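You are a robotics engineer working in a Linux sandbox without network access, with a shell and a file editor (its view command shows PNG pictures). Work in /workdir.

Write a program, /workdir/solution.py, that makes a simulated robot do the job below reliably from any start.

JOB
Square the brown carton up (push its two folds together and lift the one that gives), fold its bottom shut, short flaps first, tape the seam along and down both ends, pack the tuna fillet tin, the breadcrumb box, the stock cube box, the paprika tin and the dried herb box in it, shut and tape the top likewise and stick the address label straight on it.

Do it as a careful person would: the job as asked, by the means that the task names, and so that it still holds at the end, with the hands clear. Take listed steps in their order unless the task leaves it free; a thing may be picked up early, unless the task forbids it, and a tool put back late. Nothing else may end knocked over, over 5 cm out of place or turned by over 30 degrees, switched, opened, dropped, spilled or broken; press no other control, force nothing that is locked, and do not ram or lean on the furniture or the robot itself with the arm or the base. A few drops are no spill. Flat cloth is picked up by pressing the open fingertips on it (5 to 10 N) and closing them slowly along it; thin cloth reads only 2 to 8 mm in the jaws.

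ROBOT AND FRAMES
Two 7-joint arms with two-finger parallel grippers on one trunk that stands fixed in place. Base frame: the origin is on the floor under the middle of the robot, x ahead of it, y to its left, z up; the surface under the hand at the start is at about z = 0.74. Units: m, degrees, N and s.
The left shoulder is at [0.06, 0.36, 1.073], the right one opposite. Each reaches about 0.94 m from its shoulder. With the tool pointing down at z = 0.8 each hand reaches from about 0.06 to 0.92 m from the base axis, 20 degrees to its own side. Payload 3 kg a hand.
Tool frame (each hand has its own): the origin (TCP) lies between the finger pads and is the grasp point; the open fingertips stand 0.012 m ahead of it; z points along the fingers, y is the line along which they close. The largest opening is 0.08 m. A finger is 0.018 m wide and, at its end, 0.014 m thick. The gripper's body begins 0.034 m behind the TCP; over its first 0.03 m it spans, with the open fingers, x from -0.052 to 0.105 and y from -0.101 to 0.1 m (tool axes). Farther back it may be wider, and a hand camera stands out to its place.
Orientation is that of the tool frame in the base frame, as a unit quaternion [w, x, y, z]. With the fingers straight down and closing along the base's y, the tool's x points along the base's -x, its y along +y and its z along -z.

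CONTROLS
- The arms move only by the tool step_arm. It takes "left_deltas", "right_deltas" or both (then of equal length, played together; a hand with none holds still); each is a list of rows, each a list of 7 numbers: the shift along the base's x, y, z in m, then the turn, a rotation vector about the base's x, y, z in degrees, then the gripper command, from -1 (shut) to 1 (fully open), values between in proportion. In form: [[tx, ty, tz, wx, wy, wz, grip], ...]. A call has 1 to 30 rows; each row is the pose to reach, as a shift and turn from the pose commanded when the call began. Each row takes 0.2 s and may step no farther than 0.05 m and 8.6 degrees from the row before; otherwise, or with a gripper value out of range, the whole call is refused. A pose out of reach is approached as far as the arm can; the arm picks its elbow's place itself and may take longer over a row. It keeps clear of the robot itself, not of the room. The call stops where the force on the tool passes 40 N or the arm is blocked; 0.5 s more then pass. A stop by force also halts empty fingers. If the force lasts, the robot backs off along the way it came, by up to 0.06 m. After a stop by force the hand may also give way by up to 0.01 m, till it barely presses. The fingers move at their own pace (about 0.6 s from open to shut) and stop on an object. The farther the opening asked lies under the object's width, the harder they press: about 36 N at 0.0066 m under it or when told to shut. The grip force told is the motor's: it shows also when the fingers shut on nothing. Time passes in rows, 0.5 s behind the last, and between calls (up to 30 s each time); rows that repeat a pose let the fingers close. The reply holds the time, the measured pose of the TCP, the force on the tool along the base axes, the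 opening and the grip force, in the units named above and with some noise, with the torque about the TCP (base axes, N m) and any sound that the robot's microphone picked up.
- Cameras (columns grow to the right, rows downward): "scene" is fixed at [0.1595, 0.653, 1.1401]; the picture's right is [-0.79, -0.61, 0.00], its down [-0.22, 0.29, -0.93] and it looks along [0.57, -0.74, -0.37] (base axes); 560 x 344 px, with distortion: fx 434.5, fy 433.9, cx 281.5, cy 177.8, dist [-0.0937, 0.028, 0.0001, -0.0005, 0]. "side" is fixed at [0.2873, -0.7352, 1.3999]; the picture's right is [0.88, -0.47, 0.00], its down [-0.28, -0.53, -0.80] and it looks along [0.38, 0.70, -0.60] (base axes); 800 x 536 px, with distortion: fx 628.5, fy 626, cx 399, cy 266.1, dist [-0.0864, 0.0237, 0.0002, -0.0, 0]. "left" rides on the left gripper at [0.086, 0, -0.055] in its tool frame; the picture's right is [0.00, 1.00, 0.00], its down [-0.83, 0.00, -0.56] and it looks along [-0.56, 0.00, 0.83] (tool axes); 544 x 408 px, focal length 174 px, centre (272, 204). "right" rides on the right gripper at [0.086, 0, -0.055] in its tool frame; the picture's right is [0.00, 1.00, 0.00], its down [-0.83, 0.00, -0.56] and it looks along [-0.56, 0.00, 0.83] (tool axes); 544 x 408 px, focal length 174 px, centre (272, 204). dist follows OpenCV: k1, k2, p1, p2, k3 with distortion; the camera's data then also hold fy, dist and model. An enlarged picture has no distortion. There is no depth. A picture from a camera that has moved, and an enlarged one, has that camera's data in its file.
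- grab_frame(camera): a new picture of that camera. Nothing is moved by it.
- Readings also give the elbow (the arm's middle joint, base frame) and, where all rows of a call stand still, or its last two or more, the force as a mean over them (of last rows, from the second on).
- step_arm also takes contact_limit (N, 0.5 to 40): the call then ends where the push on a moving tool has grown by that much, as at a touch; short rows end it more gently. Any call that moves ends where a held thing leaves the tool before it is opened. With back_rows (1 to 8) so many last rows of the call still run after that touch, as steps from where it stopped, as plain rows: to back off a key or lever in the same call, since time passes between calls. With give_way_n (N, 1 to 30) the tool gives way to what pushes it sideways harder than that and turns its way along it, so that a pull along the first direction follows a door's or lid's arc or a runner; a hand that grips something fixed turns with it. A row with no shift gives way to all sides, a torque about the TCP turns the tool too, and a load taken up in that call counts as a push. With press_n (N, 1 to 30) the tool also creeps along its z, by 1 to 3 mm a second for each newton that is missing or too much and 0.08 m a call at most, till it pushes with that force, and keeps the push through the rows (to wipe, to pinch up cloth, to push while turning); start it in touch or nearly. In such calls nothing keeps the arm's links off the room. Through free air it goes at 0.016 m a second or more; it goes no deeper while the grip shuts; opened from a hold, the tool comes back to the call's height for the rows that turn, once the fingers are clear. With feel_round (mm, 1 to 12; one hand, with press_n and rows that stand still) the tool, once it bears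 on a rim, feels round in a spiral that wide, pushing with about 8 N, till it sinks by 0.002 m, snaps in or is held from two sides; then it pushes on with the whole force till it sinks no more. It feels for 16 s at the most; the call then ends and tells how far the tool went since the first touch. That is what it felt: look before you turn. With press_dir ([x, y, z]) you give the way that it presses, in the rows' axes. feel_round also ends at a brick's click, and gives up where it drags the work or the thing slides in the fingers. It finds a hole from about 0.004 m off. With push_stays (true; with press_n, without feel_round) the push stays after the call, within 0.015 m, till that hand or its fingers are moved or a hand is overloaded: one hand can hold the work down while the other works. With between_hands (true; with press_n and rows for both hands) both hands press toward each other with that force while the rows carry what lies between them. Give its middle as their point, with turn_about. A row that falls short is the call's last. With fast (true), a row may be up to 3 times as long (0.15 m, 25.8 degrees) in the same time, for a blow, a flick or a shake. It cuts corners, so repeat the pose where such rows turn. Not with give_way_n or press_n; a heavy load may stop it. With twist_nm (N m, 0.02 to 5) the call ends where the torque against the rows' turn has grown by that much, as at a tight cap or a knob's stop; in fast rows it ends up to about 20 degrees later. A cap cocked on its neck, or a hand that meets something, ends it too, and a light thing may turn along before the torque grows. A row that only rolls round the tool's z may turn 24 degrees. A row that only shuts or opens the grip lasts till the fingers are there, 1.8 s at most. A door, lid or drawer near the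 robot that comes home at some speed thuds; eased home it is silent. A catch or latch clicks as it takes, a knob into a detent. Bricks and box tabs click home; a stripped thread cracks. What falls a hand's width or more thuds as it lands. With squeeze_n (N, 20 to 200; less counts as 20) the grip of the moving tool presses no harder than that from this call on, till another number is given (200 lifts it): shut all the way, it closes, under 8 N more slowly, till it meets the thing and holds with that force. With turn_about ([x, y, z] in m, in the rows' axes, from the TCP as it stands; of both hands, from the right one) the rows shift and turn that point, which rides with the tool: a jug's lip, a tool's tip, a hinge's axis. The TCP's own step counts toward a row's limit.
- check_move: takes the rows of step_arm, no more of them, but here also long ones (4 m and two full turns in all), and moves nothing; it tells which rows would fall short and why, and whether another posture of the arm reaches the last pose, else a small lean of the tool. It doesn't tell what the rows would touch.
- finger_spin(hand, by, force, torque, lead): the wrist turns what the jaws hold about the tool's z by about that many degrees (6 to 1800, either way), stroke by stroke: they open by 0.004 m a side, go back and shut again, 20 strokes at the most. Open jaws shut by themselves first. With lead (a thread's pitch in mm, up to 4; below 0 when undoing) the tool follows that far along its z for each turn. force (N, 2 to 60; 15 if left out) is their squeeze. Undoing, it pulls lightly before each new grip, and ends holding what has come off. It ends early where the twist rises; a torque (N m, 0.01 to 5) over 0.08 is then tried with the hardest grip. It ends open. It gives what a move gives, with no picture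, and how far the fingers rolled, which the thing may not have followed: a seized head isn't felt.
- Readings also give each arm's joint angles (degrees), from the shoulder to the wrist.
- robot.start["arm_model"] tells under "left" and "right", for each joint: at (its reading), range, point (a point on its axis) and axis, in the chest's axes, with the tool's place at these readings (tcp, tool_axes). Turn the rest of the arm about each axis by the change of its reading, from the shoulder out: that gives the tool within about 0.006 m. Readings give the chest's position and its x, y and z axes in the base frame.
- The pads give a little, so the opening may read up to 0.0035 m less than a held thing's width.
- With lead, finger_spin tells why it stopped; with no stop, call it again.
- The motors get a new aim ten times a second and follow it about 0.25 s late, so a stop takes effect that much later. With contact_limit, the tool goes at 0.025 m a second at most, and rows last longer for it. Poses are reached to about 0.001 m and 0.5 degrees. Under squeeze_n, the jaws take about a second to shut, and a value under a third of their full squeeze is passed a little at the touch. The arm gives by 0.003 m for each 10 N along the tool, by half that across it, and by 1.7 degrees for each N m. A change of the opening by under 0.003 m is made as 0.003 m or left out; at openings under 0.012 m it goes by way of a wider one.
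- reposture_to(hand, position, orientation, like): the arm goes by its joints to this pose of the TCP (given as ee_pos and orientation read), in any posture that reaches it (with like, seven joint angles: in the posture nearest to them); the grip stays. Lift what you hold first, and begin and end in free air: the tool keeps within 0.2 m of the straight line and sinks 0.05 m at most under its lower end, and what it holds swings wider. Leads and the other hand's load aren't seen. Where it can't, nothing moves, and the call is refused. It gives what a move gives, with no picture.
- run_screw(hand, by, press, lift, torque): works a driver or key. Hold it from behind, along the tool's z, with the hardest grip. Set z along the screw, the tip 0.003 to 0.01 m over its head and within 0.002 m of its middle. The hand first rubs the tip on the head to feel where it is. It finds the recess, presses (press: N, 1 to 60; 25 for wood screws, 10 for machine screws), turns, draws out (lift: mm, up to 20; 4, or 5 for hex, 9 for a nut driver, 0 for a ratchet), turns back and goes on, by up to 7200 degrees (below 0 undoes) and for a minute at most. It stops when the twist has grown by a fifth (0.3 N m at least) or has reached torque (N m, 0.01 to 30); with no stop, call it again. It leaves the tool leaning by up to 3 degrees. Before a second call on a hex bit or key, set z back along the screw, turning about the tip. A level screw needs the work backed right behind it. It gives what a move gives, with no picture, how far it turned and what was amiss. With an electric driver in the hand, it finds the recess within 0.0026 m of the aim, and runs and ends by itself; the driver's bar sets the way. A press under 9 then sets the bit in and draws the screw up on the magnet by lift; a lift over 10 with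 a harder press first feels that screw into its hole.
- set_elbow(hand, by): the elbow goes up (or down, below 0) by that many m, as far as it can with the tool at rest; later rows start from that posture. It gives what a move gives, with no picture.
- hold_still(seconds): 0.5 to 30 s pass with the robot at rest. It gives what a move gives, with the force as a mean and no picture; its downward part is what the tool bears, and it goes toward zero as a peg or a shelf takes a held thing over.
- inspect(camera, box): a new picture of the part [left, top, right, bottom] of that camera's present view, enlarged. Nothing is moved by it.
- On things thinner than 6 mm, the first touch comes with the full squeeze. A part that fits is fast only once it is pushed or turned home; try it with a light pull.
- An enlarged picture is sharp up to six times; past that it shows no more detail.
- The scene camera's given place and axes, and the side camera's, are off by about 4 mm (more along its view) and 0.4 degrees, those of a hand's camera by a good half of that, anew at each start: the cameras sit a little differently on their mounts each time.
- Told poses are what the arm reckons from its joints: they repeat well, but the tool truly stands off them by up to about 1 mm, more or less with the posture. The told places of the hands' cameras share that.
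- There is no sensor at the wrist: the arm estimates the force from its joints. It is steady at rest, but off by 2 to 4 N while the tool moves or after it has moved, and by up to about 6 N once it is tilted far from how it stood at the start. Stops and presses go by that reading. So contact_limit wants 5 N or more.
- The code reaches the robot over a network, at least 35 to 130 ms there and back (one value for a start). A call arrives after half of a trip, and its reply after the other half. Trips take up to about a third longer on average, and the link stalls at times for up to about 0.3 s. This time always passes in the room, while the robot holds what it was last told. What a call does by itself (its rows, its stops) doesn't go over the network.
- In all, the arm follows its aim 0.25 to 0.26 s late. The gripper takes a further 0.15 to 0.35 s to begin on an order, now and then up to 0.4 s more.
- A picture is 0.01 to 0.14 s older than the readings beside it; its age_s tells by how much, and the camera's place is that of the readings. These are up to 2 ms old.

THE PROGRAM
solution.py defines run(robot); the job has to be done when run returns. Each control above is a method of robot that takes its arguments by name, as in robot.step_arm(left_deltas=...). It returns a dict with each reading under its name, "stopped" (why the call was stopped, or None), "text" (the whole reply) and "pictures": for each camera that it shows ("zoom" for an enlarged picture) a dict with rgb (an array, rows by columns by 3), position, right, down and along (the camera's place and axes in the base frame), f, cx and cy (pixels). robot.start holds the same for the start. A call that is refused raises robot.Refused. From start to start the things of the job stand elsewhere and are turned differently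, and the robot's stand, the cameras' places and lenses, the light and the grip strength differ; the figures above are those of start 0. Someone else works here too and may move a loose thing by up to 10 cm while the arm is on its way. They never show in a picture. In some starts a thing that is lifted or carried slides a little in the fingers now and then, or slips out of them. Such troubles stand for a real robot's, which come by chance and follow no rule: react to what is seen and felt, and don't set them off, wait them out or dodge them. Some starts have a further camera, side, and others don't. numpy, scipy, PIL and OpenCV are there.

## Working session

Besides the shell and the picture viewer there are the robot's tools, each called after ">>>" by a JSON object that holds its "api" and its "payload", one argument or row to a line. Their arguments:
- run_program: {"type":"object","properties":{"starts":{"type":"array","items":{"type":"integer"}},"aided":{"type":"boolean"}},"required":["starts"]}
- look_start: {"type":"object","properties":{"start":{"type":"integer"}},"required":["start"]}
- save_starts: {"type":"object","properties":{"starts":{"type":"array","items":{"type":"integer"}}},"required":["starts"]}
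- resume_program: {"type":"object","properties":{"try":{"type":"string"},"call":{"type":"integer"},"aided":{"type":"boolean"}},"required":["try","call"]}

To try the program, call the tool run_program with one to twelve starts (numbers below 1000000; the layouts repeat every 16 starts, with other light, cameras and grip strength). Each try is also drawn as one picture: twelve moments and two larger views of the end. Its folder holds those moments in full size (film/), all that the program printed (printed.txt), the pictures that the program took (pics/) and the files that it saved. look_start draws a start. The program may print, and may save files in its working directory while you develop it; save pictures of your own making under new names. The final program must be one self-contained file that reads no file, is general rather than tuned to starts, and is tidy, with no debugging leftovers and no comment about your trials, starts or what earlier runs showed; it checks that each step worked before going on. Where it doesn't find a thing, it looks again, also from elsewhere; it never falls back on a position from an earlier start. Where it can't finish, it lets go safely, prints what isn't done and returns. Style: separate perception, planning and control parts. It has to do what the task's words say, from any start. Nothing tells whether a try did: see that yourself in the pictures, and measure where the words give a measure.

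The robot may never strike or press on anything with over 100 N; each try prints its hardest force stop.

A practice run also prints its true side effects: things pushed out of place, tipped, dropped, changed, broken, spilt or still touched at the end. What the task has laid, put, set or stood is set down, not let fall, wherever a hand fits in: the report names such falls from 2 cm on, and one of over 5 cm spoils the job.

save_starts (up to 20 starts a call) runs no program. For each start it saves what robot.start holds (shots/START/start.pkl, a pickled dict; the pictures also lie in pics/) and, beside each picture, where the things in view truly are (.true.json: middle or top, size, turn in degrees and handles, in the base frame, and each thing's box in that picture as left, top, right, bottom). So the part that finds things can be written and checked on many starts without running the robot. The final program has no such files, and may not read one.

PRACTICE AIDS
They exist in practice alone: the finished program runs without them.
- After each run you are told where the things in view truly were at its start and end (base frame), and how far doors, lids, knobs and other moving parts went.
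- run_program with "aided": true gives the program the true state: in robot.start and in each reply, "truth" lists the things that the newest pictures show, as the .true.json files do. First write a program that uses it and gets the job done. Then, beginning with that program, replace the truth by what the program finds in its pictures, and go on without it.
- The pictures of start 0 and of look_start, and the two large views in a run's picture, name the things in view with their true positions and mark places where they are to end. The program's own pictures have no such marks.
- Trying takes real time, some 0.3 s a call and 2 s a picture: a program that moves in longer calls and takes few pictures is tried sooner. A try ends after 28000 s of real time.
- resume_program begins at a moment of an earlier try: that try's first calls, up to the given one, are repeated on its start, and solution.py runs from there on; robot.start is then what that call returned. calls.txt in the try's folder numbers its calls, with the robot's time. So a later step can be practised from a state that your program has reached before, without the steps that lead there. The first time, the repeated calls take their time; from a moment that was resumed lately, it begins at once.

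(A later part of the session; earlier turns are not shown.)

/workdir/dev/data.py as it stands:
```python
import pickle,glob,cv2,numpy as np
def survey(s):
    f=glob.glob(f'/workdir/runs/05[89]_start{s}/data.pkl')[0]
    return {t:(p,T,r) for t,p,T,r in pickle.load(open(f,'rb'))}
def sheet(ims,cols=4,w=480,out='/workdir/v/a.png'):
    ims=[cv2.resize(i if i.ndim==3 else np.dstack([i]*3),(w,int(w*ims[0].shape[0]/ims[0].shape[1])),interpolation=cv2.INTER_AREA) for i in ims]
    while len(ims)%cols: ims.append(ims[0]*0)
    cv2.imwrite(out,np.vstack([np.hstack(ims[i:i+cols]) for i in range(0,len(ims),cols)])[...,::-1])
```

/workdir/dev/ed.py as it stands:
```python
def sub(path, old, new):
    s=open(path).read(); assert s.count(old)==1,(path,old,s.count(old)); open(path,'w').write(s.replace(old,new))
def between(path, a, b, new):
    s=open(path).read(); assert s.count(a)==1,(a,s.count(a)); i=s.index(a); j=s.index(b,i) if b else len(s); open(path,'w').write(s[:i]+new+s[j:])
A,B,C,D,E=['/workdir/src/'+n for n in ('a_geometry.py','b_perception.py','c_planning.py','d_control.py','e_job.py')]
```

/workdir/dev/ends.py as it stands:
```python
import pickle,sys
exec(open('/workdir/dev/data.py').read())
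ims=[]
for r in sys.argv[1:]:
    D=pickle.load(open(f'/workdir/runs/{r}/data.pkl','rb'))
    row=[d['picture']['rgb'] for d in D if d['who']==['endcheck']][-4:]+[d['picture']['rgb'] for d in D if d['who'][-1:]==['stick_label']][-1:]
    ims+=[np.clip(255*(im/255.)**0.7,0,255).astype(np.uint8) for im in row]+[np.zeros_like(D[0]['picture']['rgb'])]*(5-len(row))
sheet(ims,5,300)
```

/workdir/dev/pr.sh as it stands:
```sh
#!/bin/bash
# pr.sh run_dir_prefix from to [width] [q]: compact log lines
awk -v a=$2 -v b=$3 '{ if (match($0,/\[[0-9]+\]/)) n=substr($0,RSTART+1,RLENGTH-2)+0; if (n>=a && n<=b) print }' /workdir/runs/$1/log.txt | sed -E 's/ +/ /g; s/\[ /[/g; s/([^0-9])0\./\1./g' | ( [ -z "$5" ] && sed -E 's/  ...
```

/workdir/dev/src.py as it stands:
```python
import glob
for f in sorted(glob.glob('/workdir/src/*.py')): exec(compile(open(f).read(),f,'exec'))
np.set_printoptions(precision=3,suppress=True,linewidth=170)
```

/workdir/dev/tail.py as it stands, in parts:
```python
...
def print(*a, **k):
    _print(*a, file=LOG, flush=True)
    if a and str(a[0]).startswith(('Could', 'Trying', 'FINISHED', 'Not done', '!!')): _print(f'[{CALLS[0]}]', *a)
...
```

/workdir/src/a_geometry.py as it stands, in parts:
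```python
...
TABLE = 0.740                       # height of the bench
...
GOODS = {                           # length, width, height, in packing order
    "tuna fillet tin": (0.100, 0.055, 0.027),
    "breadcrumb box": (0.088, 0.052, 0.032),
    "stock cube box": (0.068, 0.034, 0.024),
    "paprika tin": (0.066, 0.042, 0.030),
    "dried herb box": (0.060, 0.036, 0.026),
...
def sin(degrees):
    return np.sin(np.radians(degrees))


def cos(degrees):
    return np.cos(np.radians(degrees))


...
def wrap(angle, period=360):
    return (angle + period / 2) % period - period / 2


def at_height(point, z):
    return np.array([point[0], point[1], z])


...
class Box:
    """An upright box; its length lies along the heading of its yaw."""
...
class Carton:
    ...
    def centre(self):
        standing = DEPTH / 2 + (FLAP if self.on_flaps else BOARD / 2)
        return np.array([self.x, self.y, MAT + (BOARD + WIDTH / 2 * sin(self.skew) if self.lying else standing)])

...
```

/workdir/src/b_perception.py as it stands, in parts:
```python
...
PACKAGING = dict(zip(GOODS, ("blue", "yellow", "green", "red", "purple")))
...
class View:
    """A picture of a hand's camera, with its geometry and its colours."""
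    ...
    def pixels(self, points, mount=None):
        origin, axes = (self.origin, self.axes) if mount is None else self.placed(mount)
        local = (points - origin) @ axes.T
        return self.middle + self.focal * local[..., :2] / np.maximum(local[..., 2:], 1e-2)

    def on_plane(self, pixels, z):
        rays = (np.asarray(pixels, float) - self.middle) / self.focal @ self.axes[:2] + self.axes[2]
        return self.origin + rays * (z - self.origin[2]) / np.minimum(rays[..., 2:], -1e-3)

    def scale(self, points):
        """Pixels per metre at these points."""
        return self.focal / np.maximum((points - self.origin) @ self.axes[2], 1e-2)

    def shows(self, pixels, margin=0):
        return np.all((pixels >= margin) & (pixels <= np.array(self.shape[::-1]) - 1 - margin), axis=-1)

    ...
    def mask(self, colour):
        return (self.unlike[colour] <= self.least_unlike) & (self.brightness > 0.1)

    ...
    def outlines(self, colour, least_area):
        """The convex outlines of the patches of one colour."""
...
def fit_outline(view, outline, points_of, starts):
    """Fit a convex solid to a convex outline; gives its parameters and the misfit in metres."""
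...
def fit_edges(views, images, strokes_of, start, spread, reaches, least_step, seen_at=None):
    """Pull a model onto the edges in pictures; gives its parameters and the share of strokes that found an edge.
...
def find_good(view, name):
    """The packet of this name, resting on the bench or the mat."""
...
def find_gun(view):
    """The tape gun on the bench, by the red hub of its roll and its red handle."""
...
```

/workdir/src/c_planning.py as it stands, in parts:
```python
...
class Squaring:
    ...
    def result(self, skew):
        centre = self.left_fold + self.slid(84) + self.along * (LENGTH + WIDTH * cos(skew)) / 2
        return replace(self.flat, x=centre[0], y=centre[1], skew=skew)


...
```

View /workdir/v/a.png

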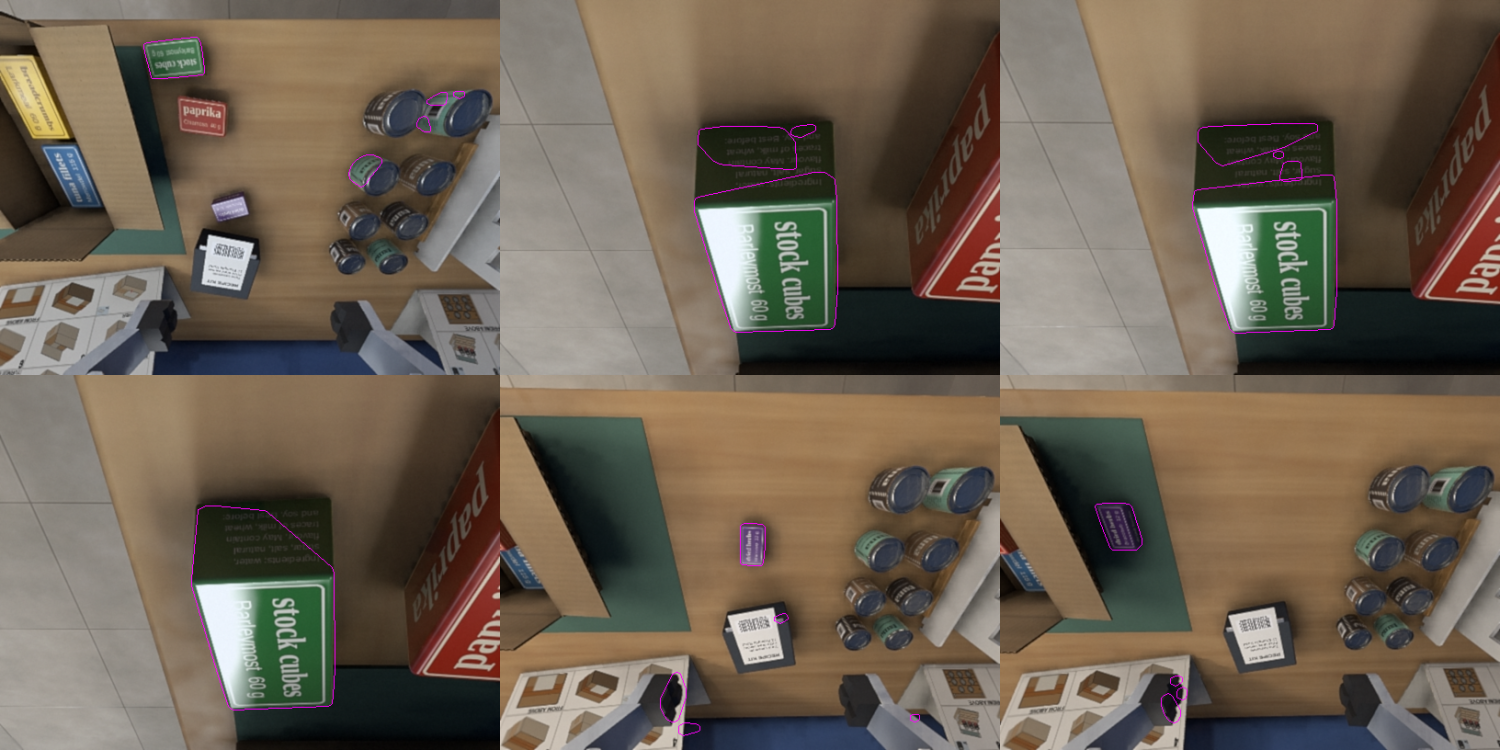

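```bash
cd /workdir; for r in 077_start1 078_start11 078_start14 078_start3 078_start6; do echo $r; grep find_seat runs/$r/log.txt | tr -s ' ' | tr '\n' ' '; echo; grep -m1 "take_gun.*o22" runs/$r/log.txt | cut -c1-90; done; dev/pr.sh 078_start6 300 607 100 | grep "put R" | grep -v "o46\|\.9 \|\.89\|\.84\|\.78" | awk '{printf "%s %s %s | ", $1,$6,$9}'; echo; grep -n "^53[0-2] \|^549 \|^550 \|^59[7-9] " runs/078_start6/calls.txt;  python dev/ends.py 078_start11 078_start14 078_start3
```

```text
077_start1
 find_seat [100] [-0.172 -0.003 0. ]  find_seat [110] [-0.002 -0.002 0. ]  find_seat [151] [-0.211 -0.002 0.001]  find_seat [365] [ 2.669 -0.003 0. ]  find_seat [375] [ 2.602 -0.003 0. ]  find_seat [415] [ 2.681 -0.002 0.004] 
  [96] take_gun R p[ 0.672 -0.666  0.771] F[-4  0  0] o22 g38 q-15,49,-13,93,15,40,-49 
078_start11
 find_seat [108] [ 0.131 -0.002 0. ]  find_seat [119] [-0.168 -0.002 0. ]  find_seat [159] [0.44 0.001 0.004]  find_seat [394] [ 0.383 -0.001 0. ]  find_seat [405] [ 0.407 -0.002 0. ]  find_seat [446] [0.398 0. 0.001] 
  [104] take_gun R p[ 0.741 -0.699  0.772] F[0 1 2] o22 g36 q-18,63,-14,65,15,53,-50 
078_start14
 find_seat [108] [ 0.27 -0.002 0. ]  find_seat [120] [ 0.081 -0.002 0. ]  find_seat [161] [ 0.498 -0.002 0. ]  find_seat [425] [ 0.108 -0.002 0. ]  find_seat [437] [ 0.15 -0.002 0. ]  find_seat [478] [ 0.119 -0.003 0. ] 
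  [104] take_gun R p[ 0.672 -0.753  0.772] F[1 0 1] o22 g25 q-20,57,-17,78,20,48,-43 
078_start3
 find_seat [114] [-0.12 -0.004 0. ]  find_seat [126] [-0.865 -0.005 0. ]  find_seat [167] [-0.693 -0.004 0. ]  find_seat [387] [-0.129 -0.002 0. ]  find_seat [398] [-0.111 -0.002 0. ]  find_seat [439] [-0.619 -0.002 0. ] 
  [110] take_gun R p[ 0.736 -0.666  0.771] F[-1  2  2] o22 g41 q-16,59,-11,73,13,49,-48 
078_start6
 find_seat [108] [-0.627 -0.002 0. ]  find_seat [118] [-0.393 -0.002 0. ]  find_seat [159] [-0.71 -0.003 0. ] 
  [104] take_gun R p[ 0.706 -0.636  0.772] F[ 0  0 -2] o22 g35 q-13,52,-12,87,14,43,-37 
[311] .769] 4] | [329] .769] 4] | [347] .766] 0] | [365] .766] 1] | [383] .766] 0] | [397] .901] -2] | [401] .769] 4] | [415] .901] -2] | [419] .766] 1] | [437] .766] -2] | [455] .766] 0] | [469] .901] -2] | [473] .768] 4] | [498] .766] 0] | [516] .765] 0] | [566] .767] 3] | [584] .765] 0] | [599] .901] -1] | 
530:530 1188.3 s step_arm
531:531 1190.9 s step_arm
532:532 1193.8 s step_arm
549:549 1237.9 s step_arm
550:550 1239.3 s step_arm
597:597 1350.6 s step_arm
598:598 1352.8 s step_arm
599:599 1354.1 s step_arm
```

View /workdir/v/a.png

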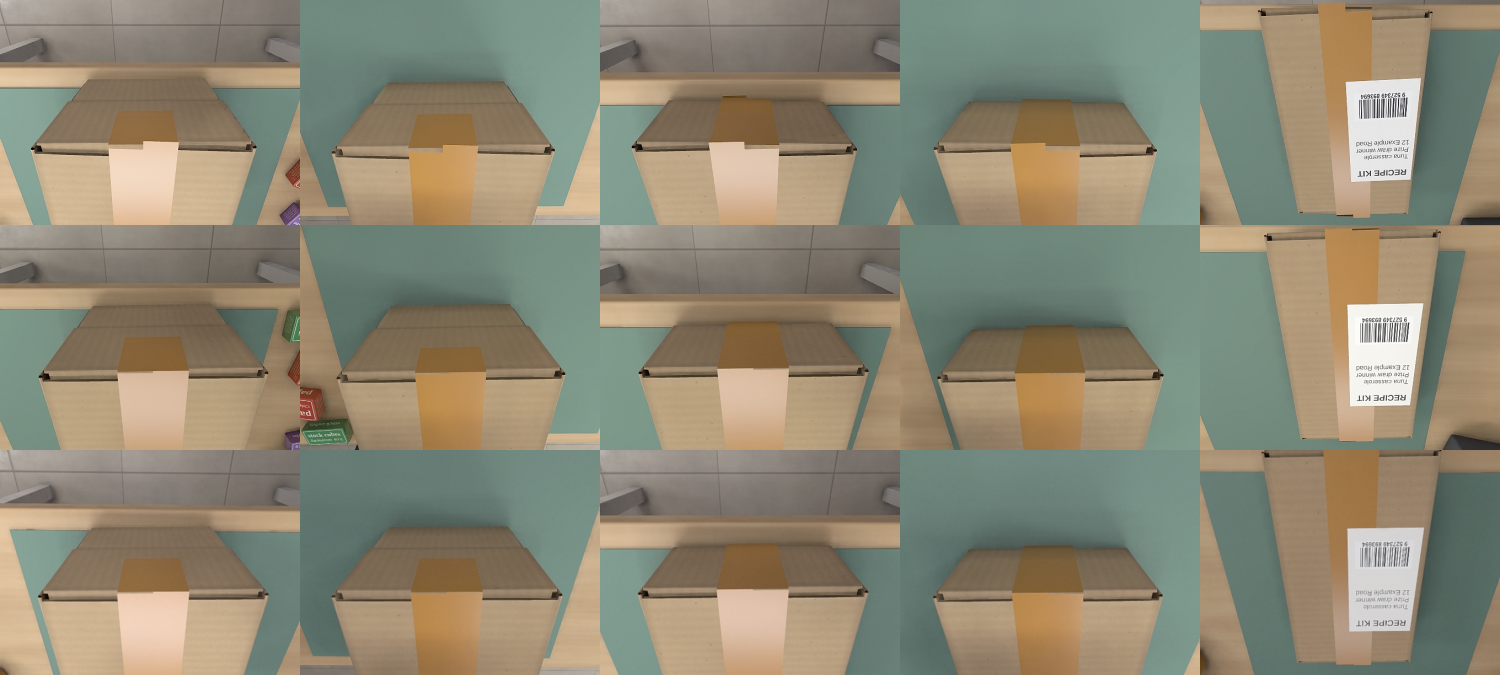

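```bash
cd /workdir; cp -r src src_bak_078; cat dev/t_g2.py; cat > dev/e.py <<'E'
exec(open('/workdir/dev/ed.py').read())
between(B,'def fit_outline(','def fit_edges(','''def fit_box(view, outline, size, height_spread):
    """The box of this size that fits an outline, which may lack its shaded sides; and the misfit in metres."""
    angles = np.arange(0, 360, 10)
    directions = np.array([cos(angles), sin(angles)])
    extent = (outline @ directions).max(axis=0)

    def box_of(values):
        return Box(at_height(values, TABLE + size[2] / 2 + height_spread * abs(values[3])), values[2], size)

    def misfit(values):
        corners = box_of(values).corners()
        reach = view.pixels(corners) @ directions
        whole, top = reach.max(axis=0), reach[1::2].max(axis=0)
        excess = whole - extent - 0.7 * np.clip(whole - extent, 0, whole - top)
        return np.r_[excess / view.scale(corners[1]) * 1000, values[3]]

    rough = view.on_plane(outline.mean(axis=0), TABLE + size[2] / 2)
    best = min((least_squares(misfit, (*rough[:2], yaw, 0.1), loss="soft_l1", x_scale=(0.01, 0.01, 10, 1), max_nfev=25)
                for yaw in (0, 60, 120)), key=lambda result: result.cost)
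    return box_of(best.x), np.sqrt(np.mean(best.fun ** 2)) / 1000


''')
between(B,'def find_good(','def find_gun(','''def find_good(view, name, close=False):
    """The packet of this name on the bench. From close by, it is also told if it lies on its side or on top of something."""
    length, width, height = GOODS[name]
    found = []
    for outline in view.outlines(PACKAGING[name], 60):
        area = cv2.contourArea(outline.astype(np.float32)) / view.scale(view.on_plane(outline.mean(axis=0), TABLE + height / 2)) ** 2
        inside = view.inside(outline)
        coloured = view.mask(PACKAGING[name])[inside]
        if not (0.4 < area / (length * width) < 5 and view.shows(outline, 2).all() and coloured.mean() > 0.25
                and np.mean(coloured | view.white[inside]) > 0.6 and np.median(view.brightness[inside]) > 0.22):
            continue
        found.append(fit_box(view, outline, GOODS[name], 0))
        if close and found[-1][1] > 0.002:
            for size in ((length, width, height), (length, height, width), (width, height, length)):
                box, misfit = fit_box(view, outline, size, 0.03)
                found.append((box, 1.5 * misfit + 0.001))
    box, misfit = min(found, key=lambda item: item[1], default=(None, 1))
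    return box if misfit < 0.0045 else None


''')
E
python dev/e.py; cat > dev/t_g3.py <<'E'
import pickle,sys,glob
exec(open('/workdir/dev/src.py').read())
np.set_printoptions(precision=3,suppress=True)
MIS=[]; _fb=fit_box
def fit_box(*a):
    r=_fb(*a); MIS.append(r); return r
err={'search':[],'close_in':[]}
for r in sys.argv[1:]:
  for d in pickle.load(open(f'/workdir/runs/{r}/data.pkl','rb')):
    w=d['who'][-1:] and d['who'][-1]
    if w in('search','close_in') and 'look_for_gun' not in d['who']:
        v=View(d['picture'],d['gains'],d['mount'])
        for name in GOODS:
            t=d['truth'].get(name)
            out=t and t['centre'][1]>d['mat'][1]+0.1
            if w=='close_in' and not (out and np.hypot(*(np.array(t['centre'])-(d['pose'][0]+0.11*d['pose'][1][:,2]))[:2])<0.03): continue
            MIS.clear(); b=find_good(v,name,w=='close_in')
            ms=np.array([m*1000 for _,m in MIS])
            if out and b:
                e=(b.centre-t['centre'])*1000; ey=wrap(b.yaw-t['yaw'],180); err[w].append([*e,ey,ms.min()])
                if np.linalg.norm(e)>5 or abs(ey)>6 or b.size!=GOODS[name]: print('ERR',r,d['call'],w,name,e,round(ey),b.size,ms)
            elif out: print('MISS',r,d['call'],w,name,t['centre'],ms)
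            elif b and b.centre[1]>d['mat'][1]+0.1: print('FALSE',r,d['call'],w,name,b.centre,ms)
for k,e in err.items():
    e=np.array(e); print(k,len(e),'mean',e.mean(0),'std',e.std(0),'max',np.abs(e).max(0))
E
time python dev/t_g3.py 075_start0 076_start12 077_start1 077_start5 078_start11 078_start14 078_start3 078_start6 2>&1 | cut -c1-170 | tail -50
```

```text
import pickle,sys,time
exec(open('/workdir/dev/src.py').read())
sys.path.insert(0,'/workdir/dev'); from data import sheet
ims=[]; errs=[]
for run in sys.argv[1:]:
    Dt=pickle.load(open(run+'/data.pkl','rb'))
    for d in Dt:
        if 'look_at_goods' in d['who'] or 'close_in' in d['who']:
            v=View(d['picture'],d['gains'],d['mount'])
            for n in GOODS:
                t=d['truth'].get(n)
                if not t or t['centre'][1]<d['mat'][1]+0.17: continue
                tb=Box(np.array(t['centre']),t['yaw'],GOODS[n]); px=v.pixels(tb.corners())
                if not v.shows(px,3).all() or ('close_in' in d['who'] and np.linalg.norm(px.mean(0)-[272,204])>90): continue
                b=find_good(v,n); e=b and (np.linalg.norm(b.centre-tb.centre)*1000,wrap(b.yaw-tb.yaw,180))
                if b: errs.append(('close_in' in d['who'],*np.abs(e)))
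                if b is None or e[0]>5 or abs(e[1])>5:
                    print(run[5:],d['call'],d['who'][-1],n,e and np.round(e,1))
                    c=px.mean(0); r=int(np.ptp(px,axis=0).max()*.7)+8
                    crop=lambda im:cv2.resize(cv2.getRectSubPix(im,(2*r,2*r),tuple(map(float,c))),(150,150))
                    ims.append(np.vstack([crop(d['picture']['rgb']),crop(np.dstack([v.mask(PACKAGING[n])*255,v.mask('grey')*255,v.mask('brown')*90]).astype(np.uint8))]))
errs=np.array(errs); print(len(errs),[ (np.percentile(errs[errs[:,0]==k,1:],[50,90],axis=0).round(1).tolist()) for k in (0,1)])
if ims: sheet(ims[:24],12,130)
ERR 076_start12 10 search stock cube box [-6.909 -4.761  0.   ] 0 (0.068, 0.034, 0.024) [ 1.24  11.199 16.421]
ERR 076_start12 248 search stock cube box [-6.622 -4.434  0.   ] 0 (0.068, 0.034, 0.024) [ 1.304 11.674]
ERR 076_start12 258 search stock cube box [-6.659 -4.319  0.   ] 0 (0.068, 0.034, 0.024) [ 1.264 10.825]
ERR 076_start12 275 search stock cube box [-6.181 -4.654  0.   ] 0 (0.068, 0.034, 0.024) [ 1.325 10.847 16.808]
ERR 076_start12 290 search stock cube box [-6.533 -4.213  0.   ] 1 (0.068, 0.034, 0.024) [ 1.385 12.013]
ERR 076_start12 309 search stock cube box [-6.198 -4.547  0.   ] 1 (0.068, 0.034, 0.024) [ 1.343 11.747]
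ERR 076_start12 324 search stock cube box [-5.845 -4.482  0.   ] 0 (0.068, 0.034, 0.024) [ 1.317 11.909]
ERR 076_start12 333 search stock cube box [-4.871 -4.95   0.   ] 0 (0.068, 0.034, 0.024) [ 1.248 11.486]
ERR 076_start12 342 search stock cube box [-3.417 -3.658  0.   ] 1 (0.068, 0.034, 0.024) [ 1.079 11.158]
FALSE 076_start12 407 search breadcrumb box [ 0.937 -0.202  0.756] [17.615  3.363]
FALSE 077_start5 293 search paprika tin [1.216 0.717 0.755] [ 3.449 15.208]
FALSE 078_start11 263 search breadcrumb box [ 0.929 -0.215  0.756] [11.9    3.969]
FALSE 078_start11 280 search breadcrumb box [ 0.93  -0.216  0.756] [14.516  3.498]
FALSE 078_start11 315 search breadcrumb box [ 0.931 -0.215  0.756] [9.768 3.505]
FALSE 078_start11 329 search breadcrumb box [ 0.932 -0.216  0.756] [12.125  3.558]
FALSE 078_start11 463 search breadcrumb box [ 0.931 -0.215  0.756] [12.16   3.949]
FALSE 078_start14 341 search paprika tin [1.222 0.633 0.755] [ 4.346  7.502 18.412]
MISS 078_start14 495 search dried herb box [0.637, -0.262, 0.758] []
ERR 078_start3 10 search dried herb box [ 5.73  -3.781 -1.   ] 4 (0.06, 0.036, 0.026) [1.282]
ERR 078_start3 212 search dried herb box [ 5.353 -3.446 -1.   ] 4 (0.06, 0.036, 0.026) [1.257]
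ERR 078_start3 229 search dried herb box [ 5.246 -2.78  -1.   ] 4 (0.06, 0.036, 0.026) [1.533]
ERR 078_start3 243 search dried herb box [ 6.092 -3.724 -1.   ] 5 (0.06, 0.036, 0.026) [1.329]
ERR 078_start3 260 search dried herb box [ 5.544 -3.759 -1.   ] 4 (0.06, 0.036, 0.026) [1.237]
FALSE 078_start3 278 search breadcrumb box [ 1.177 -0.16   0.756] [3.693 5.571 4.217 8.025]
ERR 078_start3 278 search dried herb box [ 5.002 -3.182 -1.   ] 5 (0.06, 0.036, 0.026) [1.549]
FALSE 078_start3 295 search breadcrumb box [ 1.169 -0.159  0.756] [ 3.505  6.217 12.695  6.933]
ERR 078_start3 295 search dried herb box [ 6.817 -4.108 -1.   ] 5 (0.06, 0.036, 0.026) [1.326]
FALSE 078_start3 322 search breadcrumb box [ 0.971 -0.109  0.756] [3.679 6.419 4.76  3.486]
FALSE 078_start6 317 search paprika tin [1.218 0.724 0.755] [ 4.498  8.74  15.151]
FALSE 078_start6 335 search tuna fillet tin [ 1.032 -0.095  0.753] [ 4.379 30.215 22.593 23.535 24.317 24.542 27.116]
FALSE 078_start6 353 search tuna fillet tin [ 1.036 -0.1    0.753] [ 4.091 30.19  22.634 23.104 23.738 24.781 26.512]
FALSE 078_start6 353 search paprika tin [1.218 0.721 0.755] [ 4.338 14.222]
FALSE 078_start6 371 search tuna fillet tin [ 1.03  -0.095  0.753] [ 4.006 33.224 22.64  23.6   23.899 24.812 26.112]
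FALSE 078_start6 389 search tuna fillet tin [ 1.039 -0.099  0.753] [ 3.32  33.972 21.704 23.564 23.985 24.68  26.531]
FALSE 078_start6 407 search paprika tin [1.221 0.724 0.755] [ 3.289  8.241 13.868]
FALSE 078_start6 425 search tuna fillet tin [ 1.037 -0.098  0.753] [ 3.756 33.319 20.818 23.252 24.288 25.223 26.406]
FALSE 078_start6 425 search paprika tin [1.222 0.722 0.755] [ 4.194 14.664]
FALSE 078_start6 443 search tuna fillet tin [ 1.044 -0.1    0.753] [ 3.251 30.142 22.9   23.797 24.7   26.386]
FALSE 078_start6 443 search paprika tin [1.225 0.733 0.755] [ 4.468 16.408]
FALSE 078_start6 486 search paprika tin [1.221 0.725 0.755] [ 4.084 15.46 ]
FALSE 078_start6 504 search paprika tin [1.221 0.724 0.755] [3.734]
FALSE 078_start6 554 search paprika tin [1.226 0.736 0.755] [ 4.313 13.646]
FALSE 078_start6 572 search tuna fillet tin [ 1.038 -0.099  0.753] [ 4.22  32.54  21.471 22.98  23.728 24.703 26.713]
FALSE 078_start6 590 search paprika tin [1.225 0.728 0.755] [3.809]
search 282 mean [-0.08  -0.224 -0.062  0.248  1.112] std [2.325 1.636 0.409 1.24  0.402] max [6.909 4.963 2.    5.321 2.749]
close_in 88 mean [-0.15   0.098 -0.04  -0.074  1.158] std [1.485 1.674 0.428 0.519 0.75 ] max [4.549 4.148 2.    2.888 3.178]
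real	0m42.529s
user	0m41.053s
sys	0m0.678s
```

```bash
cd /workdir && wc -l src/*.py && cat src/a_geometry.py
```

```text
  208 src/a_geometry.py
  460 src/b_perception.py
  434 src/c_planning.py
  162 src/d_control.py
  521 src/e_job.py
 1785 total
"""Squares up, folds, tapes, packs, shuts and labels a carton with two arms.

Parts: geometry, perception, planning, control, and the job that joins them.
Lengths are in metres and angles in degrees, in the robot's base frame.
"""
from collections import namedtuple
from contextlib import suppress
from dataclasses import dataclass, replace
from functools import partial
from itertools import product

import cv2
import numpy as np
from scipy.optimize import least_squares
from scipy.spatial.transform import Rotation

# =============================================================================
# Geometry
# =============================================================================

X, Y, Z = np.eye(3)
HANDS = ("left", "right")
SIDE = {"left": 1, "right": -1}

TABLE = 0.740                       # height of the bench
MAT = TABLE + 0.002                 # height of the cutting mat on it
MAT_SIZE = (0.339, 0.409)

BOARD = 0.0035                      # thickness of the cardboard
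LENGTH, WIDTH, DEPTH = 0.220, 0.150, 0.091      # the carton's walls
FLAP = 0.075
WALLS = ("far", "left", "near", "right")        # the short ones are far and near

GOODS = {                           # length, width, height, in packing order
    "tuna fillet tin": (0.100, 0.055, 0.027),
    "breadcrumb box": (0.088, 0.052, 0.032),
    "stock cube box": (0.068, 0.034, 0.024),
    "paprika tin": (0.066, 0.042, 0.030),
    "dried herb box": (0.060, 0.036, 0.026),
}
LABEL = (0.114, 0.076)
LABEL_HEIGHT = TABLE + 0.075        # on its feeder
FEEDER = (0.118, 0.120, 0.075)
ROLL, HUB, ROLLER = 0.054, 0.0368, 0.012        # radii on the tape gun
GUN_TOP = TABLE + 0.050                         # the gun lies on its side
GRIP_FROM_HUB = np.array([-0.073, -0.025, -0.019])
HANDLE_FROM_HUB = np.array([-0.128, -0.025, -0.021])
HANDLE_ENDS = (-0.012, 0.120)                   # along the tool's x, when it is held
ROLLER_FROM_GRIP = np.array([0.1765, -0.036, -0.003])


def sin(degrees):
    return np.sin(np.radians(degrees))


def cos(degrees):
    return np.cos(np.radians(degrees))


def unit(vector):
    return np.asarray(vector, float) / np.linalg.norm(vector)


def heading(yaw):
    return np.array([cos(yaw), sin(yaw), 0.0])


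def yaw_of(vector):
    return float(np.degrees(np.arctan2(vector[1], vector[0])))


def wrap(angle, period=360):
    return (angle + period / 2) % period - period / 2


def at_height(point, z):
    return np.array([point[0], point[1], z])


def grid(xs, ys, z):
    return np.stack(np.broadcast_arrays(np.asarray(xs)[:, None], ys, z), axis=-1)


def rotation(axis, degrees):
    return Rotation.from_rotvec(unit(axis) * np.radians(degrees)).as_matrix()


def turn_between(start, end):
    """Rotation vector, in degrees, that takes one orientation to another."""
    return np.degrees(Rotation.from_matrix(end @ start.T).as_rotvec())


def tool_frame(fingers, camera):
    """Orientation with the fingers along one direction and the camera toward another."""
    z = unit(fingers)
    x = unit(camera - z * (camera @ z))
    return np.column_stack([x, np.cross(z, x), z])


def down(yaw=0.0):
    """Fingers straight down; at yaw 0 the camera is on the robot's side."""
    return tool_frame(-Z, -heading(yaw))


def leaning(outward, tilt):
    """Fingers down, with the hand leaning outward and its camera on the outside."""
    return tool_frame(-Z * cos(tilt) - outward * sin(tilt), outward + Z * 1e-3)


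CORNERS = np.array(list(product((-1, 1), repeat=3)))


@dataclass(frozen=True)
class Box:
    """An upright box; its length lies along the heading of its yaw."""
    centre: np.ndarray
    yaw: float
    size: tuple

    @property
    def top(self):
        return self.centre[2] + self.size[2] / 2

    def corners(self):
        return self.centre + (CORNERS * self.size / 2) @ rotation(Z, self.yaw).T

    def distance(self, points):
        """Signed distance from each point to the surface."""
        excess = np.abs((points - self.centre) @ rotation(Z, self.yaw)) - np.array(self.size) / 2
        return np.linalg.norm(np.maximum(excess, 0), axis=-1) + np.minimum(excess.max(axis=-1), 0)


def mat_box(middle):
    return Box(middle, 0, (*MAT_SIZE, 0))


@dataclass(frozen=True)
class Carton:
    """The carton as a tube of four walls, which lies on a long wall or stands on an end."""
    x: float
    y: float
    yaw: float                      # heading of the long walls
    skew: float = 90.0              # angle between long and short walls
    lying: bool = False
    on_flaps: bool = False          # it stands on its open flaps
    flaps: tuple = (0, 0, 0, 0)     # inward fold of the upper flaps, in the order of WALLS

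    @property
    def along(self):
        return heading(self.yaw)

    @property
    def across(self):
        return Z if self.lying else heading(self.yaw + 90)

    @property
    def slant(self):
        """Direction of the short walls."""
        return self.along * cos(self.skew) + self.across * sin(self.skew)

    @property
    def axis(self):
        return heading(self.yaw - 90) if self.lying else Z

    @property
    def centre(self):
        standing = DEPTH / 2 + (FLAP if self.on_flaps else BOARD / 2)
        return np.array([self.x, self.y, MAT + (BOARD + WIDTH / 2 * sin(self.skew) if self.lying else standing)])

    @property
    def lid(self):
        """Middle of the upper face when the flaps are shut."""
        return self.centre + self.axis * (DEPTH + BOARD) / 2

    def wall(self, name):
        """Middle, outward normal, half-length and half-height of a wall, the last two as vectors."""
        sign = 1 if name in ("far", "left") else -1
        if name in ("left", "right"):
            outward = sign * self.across
            inside = self.centre + sign * self.slant * WIDTH / 2
            return inside + outward * BOARD / 2, outward, self.along * LENGTH / 2, self.axis * DEPTH / 2
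        outward = sign * (self.along * sin(self.skew) - self.across * cos(self.skew))
        inside = self.centre + sign * self.along * LENGTH / 2
        return inside + outward * BOARD / 2, outward, self.slant * WIDTH / 2, self.axis * (DEPTH / 2 - BOARD)

    def flap(self, name, fold, end=1):
        """Hinge, direction and outward normal of a flap at this fold."""
        middle, outward, _, height = self.wall(name)
        up = self.axis * end
        return middle + height * end, up * cos(fold) - outward * sin(fold), outward * cos(fold) + up * sin(fold)

    def fold(self, name):
        return self.flaps[WALLS.index(name)]

    def with_folds(self, **folds):
        return replace(self, flaps=tuple(folds.get(name, self.fold(name)) for name in WALLS))

    def panels(self):
        """Each wall and flap as a thin box: its middle and its three half-edges."""
        panels = []
        for name, fold in zip(WALLS, self.flaps):
            middle, outward, length, height = self.wall(name)
            panels.append([middle, length, height, outward * BOARD / 2])
            for end, angle in ((1, fold), (-1, 0 if self.lying or self.on_flaps else 90)):
                hinge, direction, normal = self.flap(name, angle, end)
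                panels.append([hinge + direction * FLAP / 2, length - unit(length) * 0.003,
                               direction * FLAP / 2, normal * BOARD / 2])
        return np.array(panels)
```

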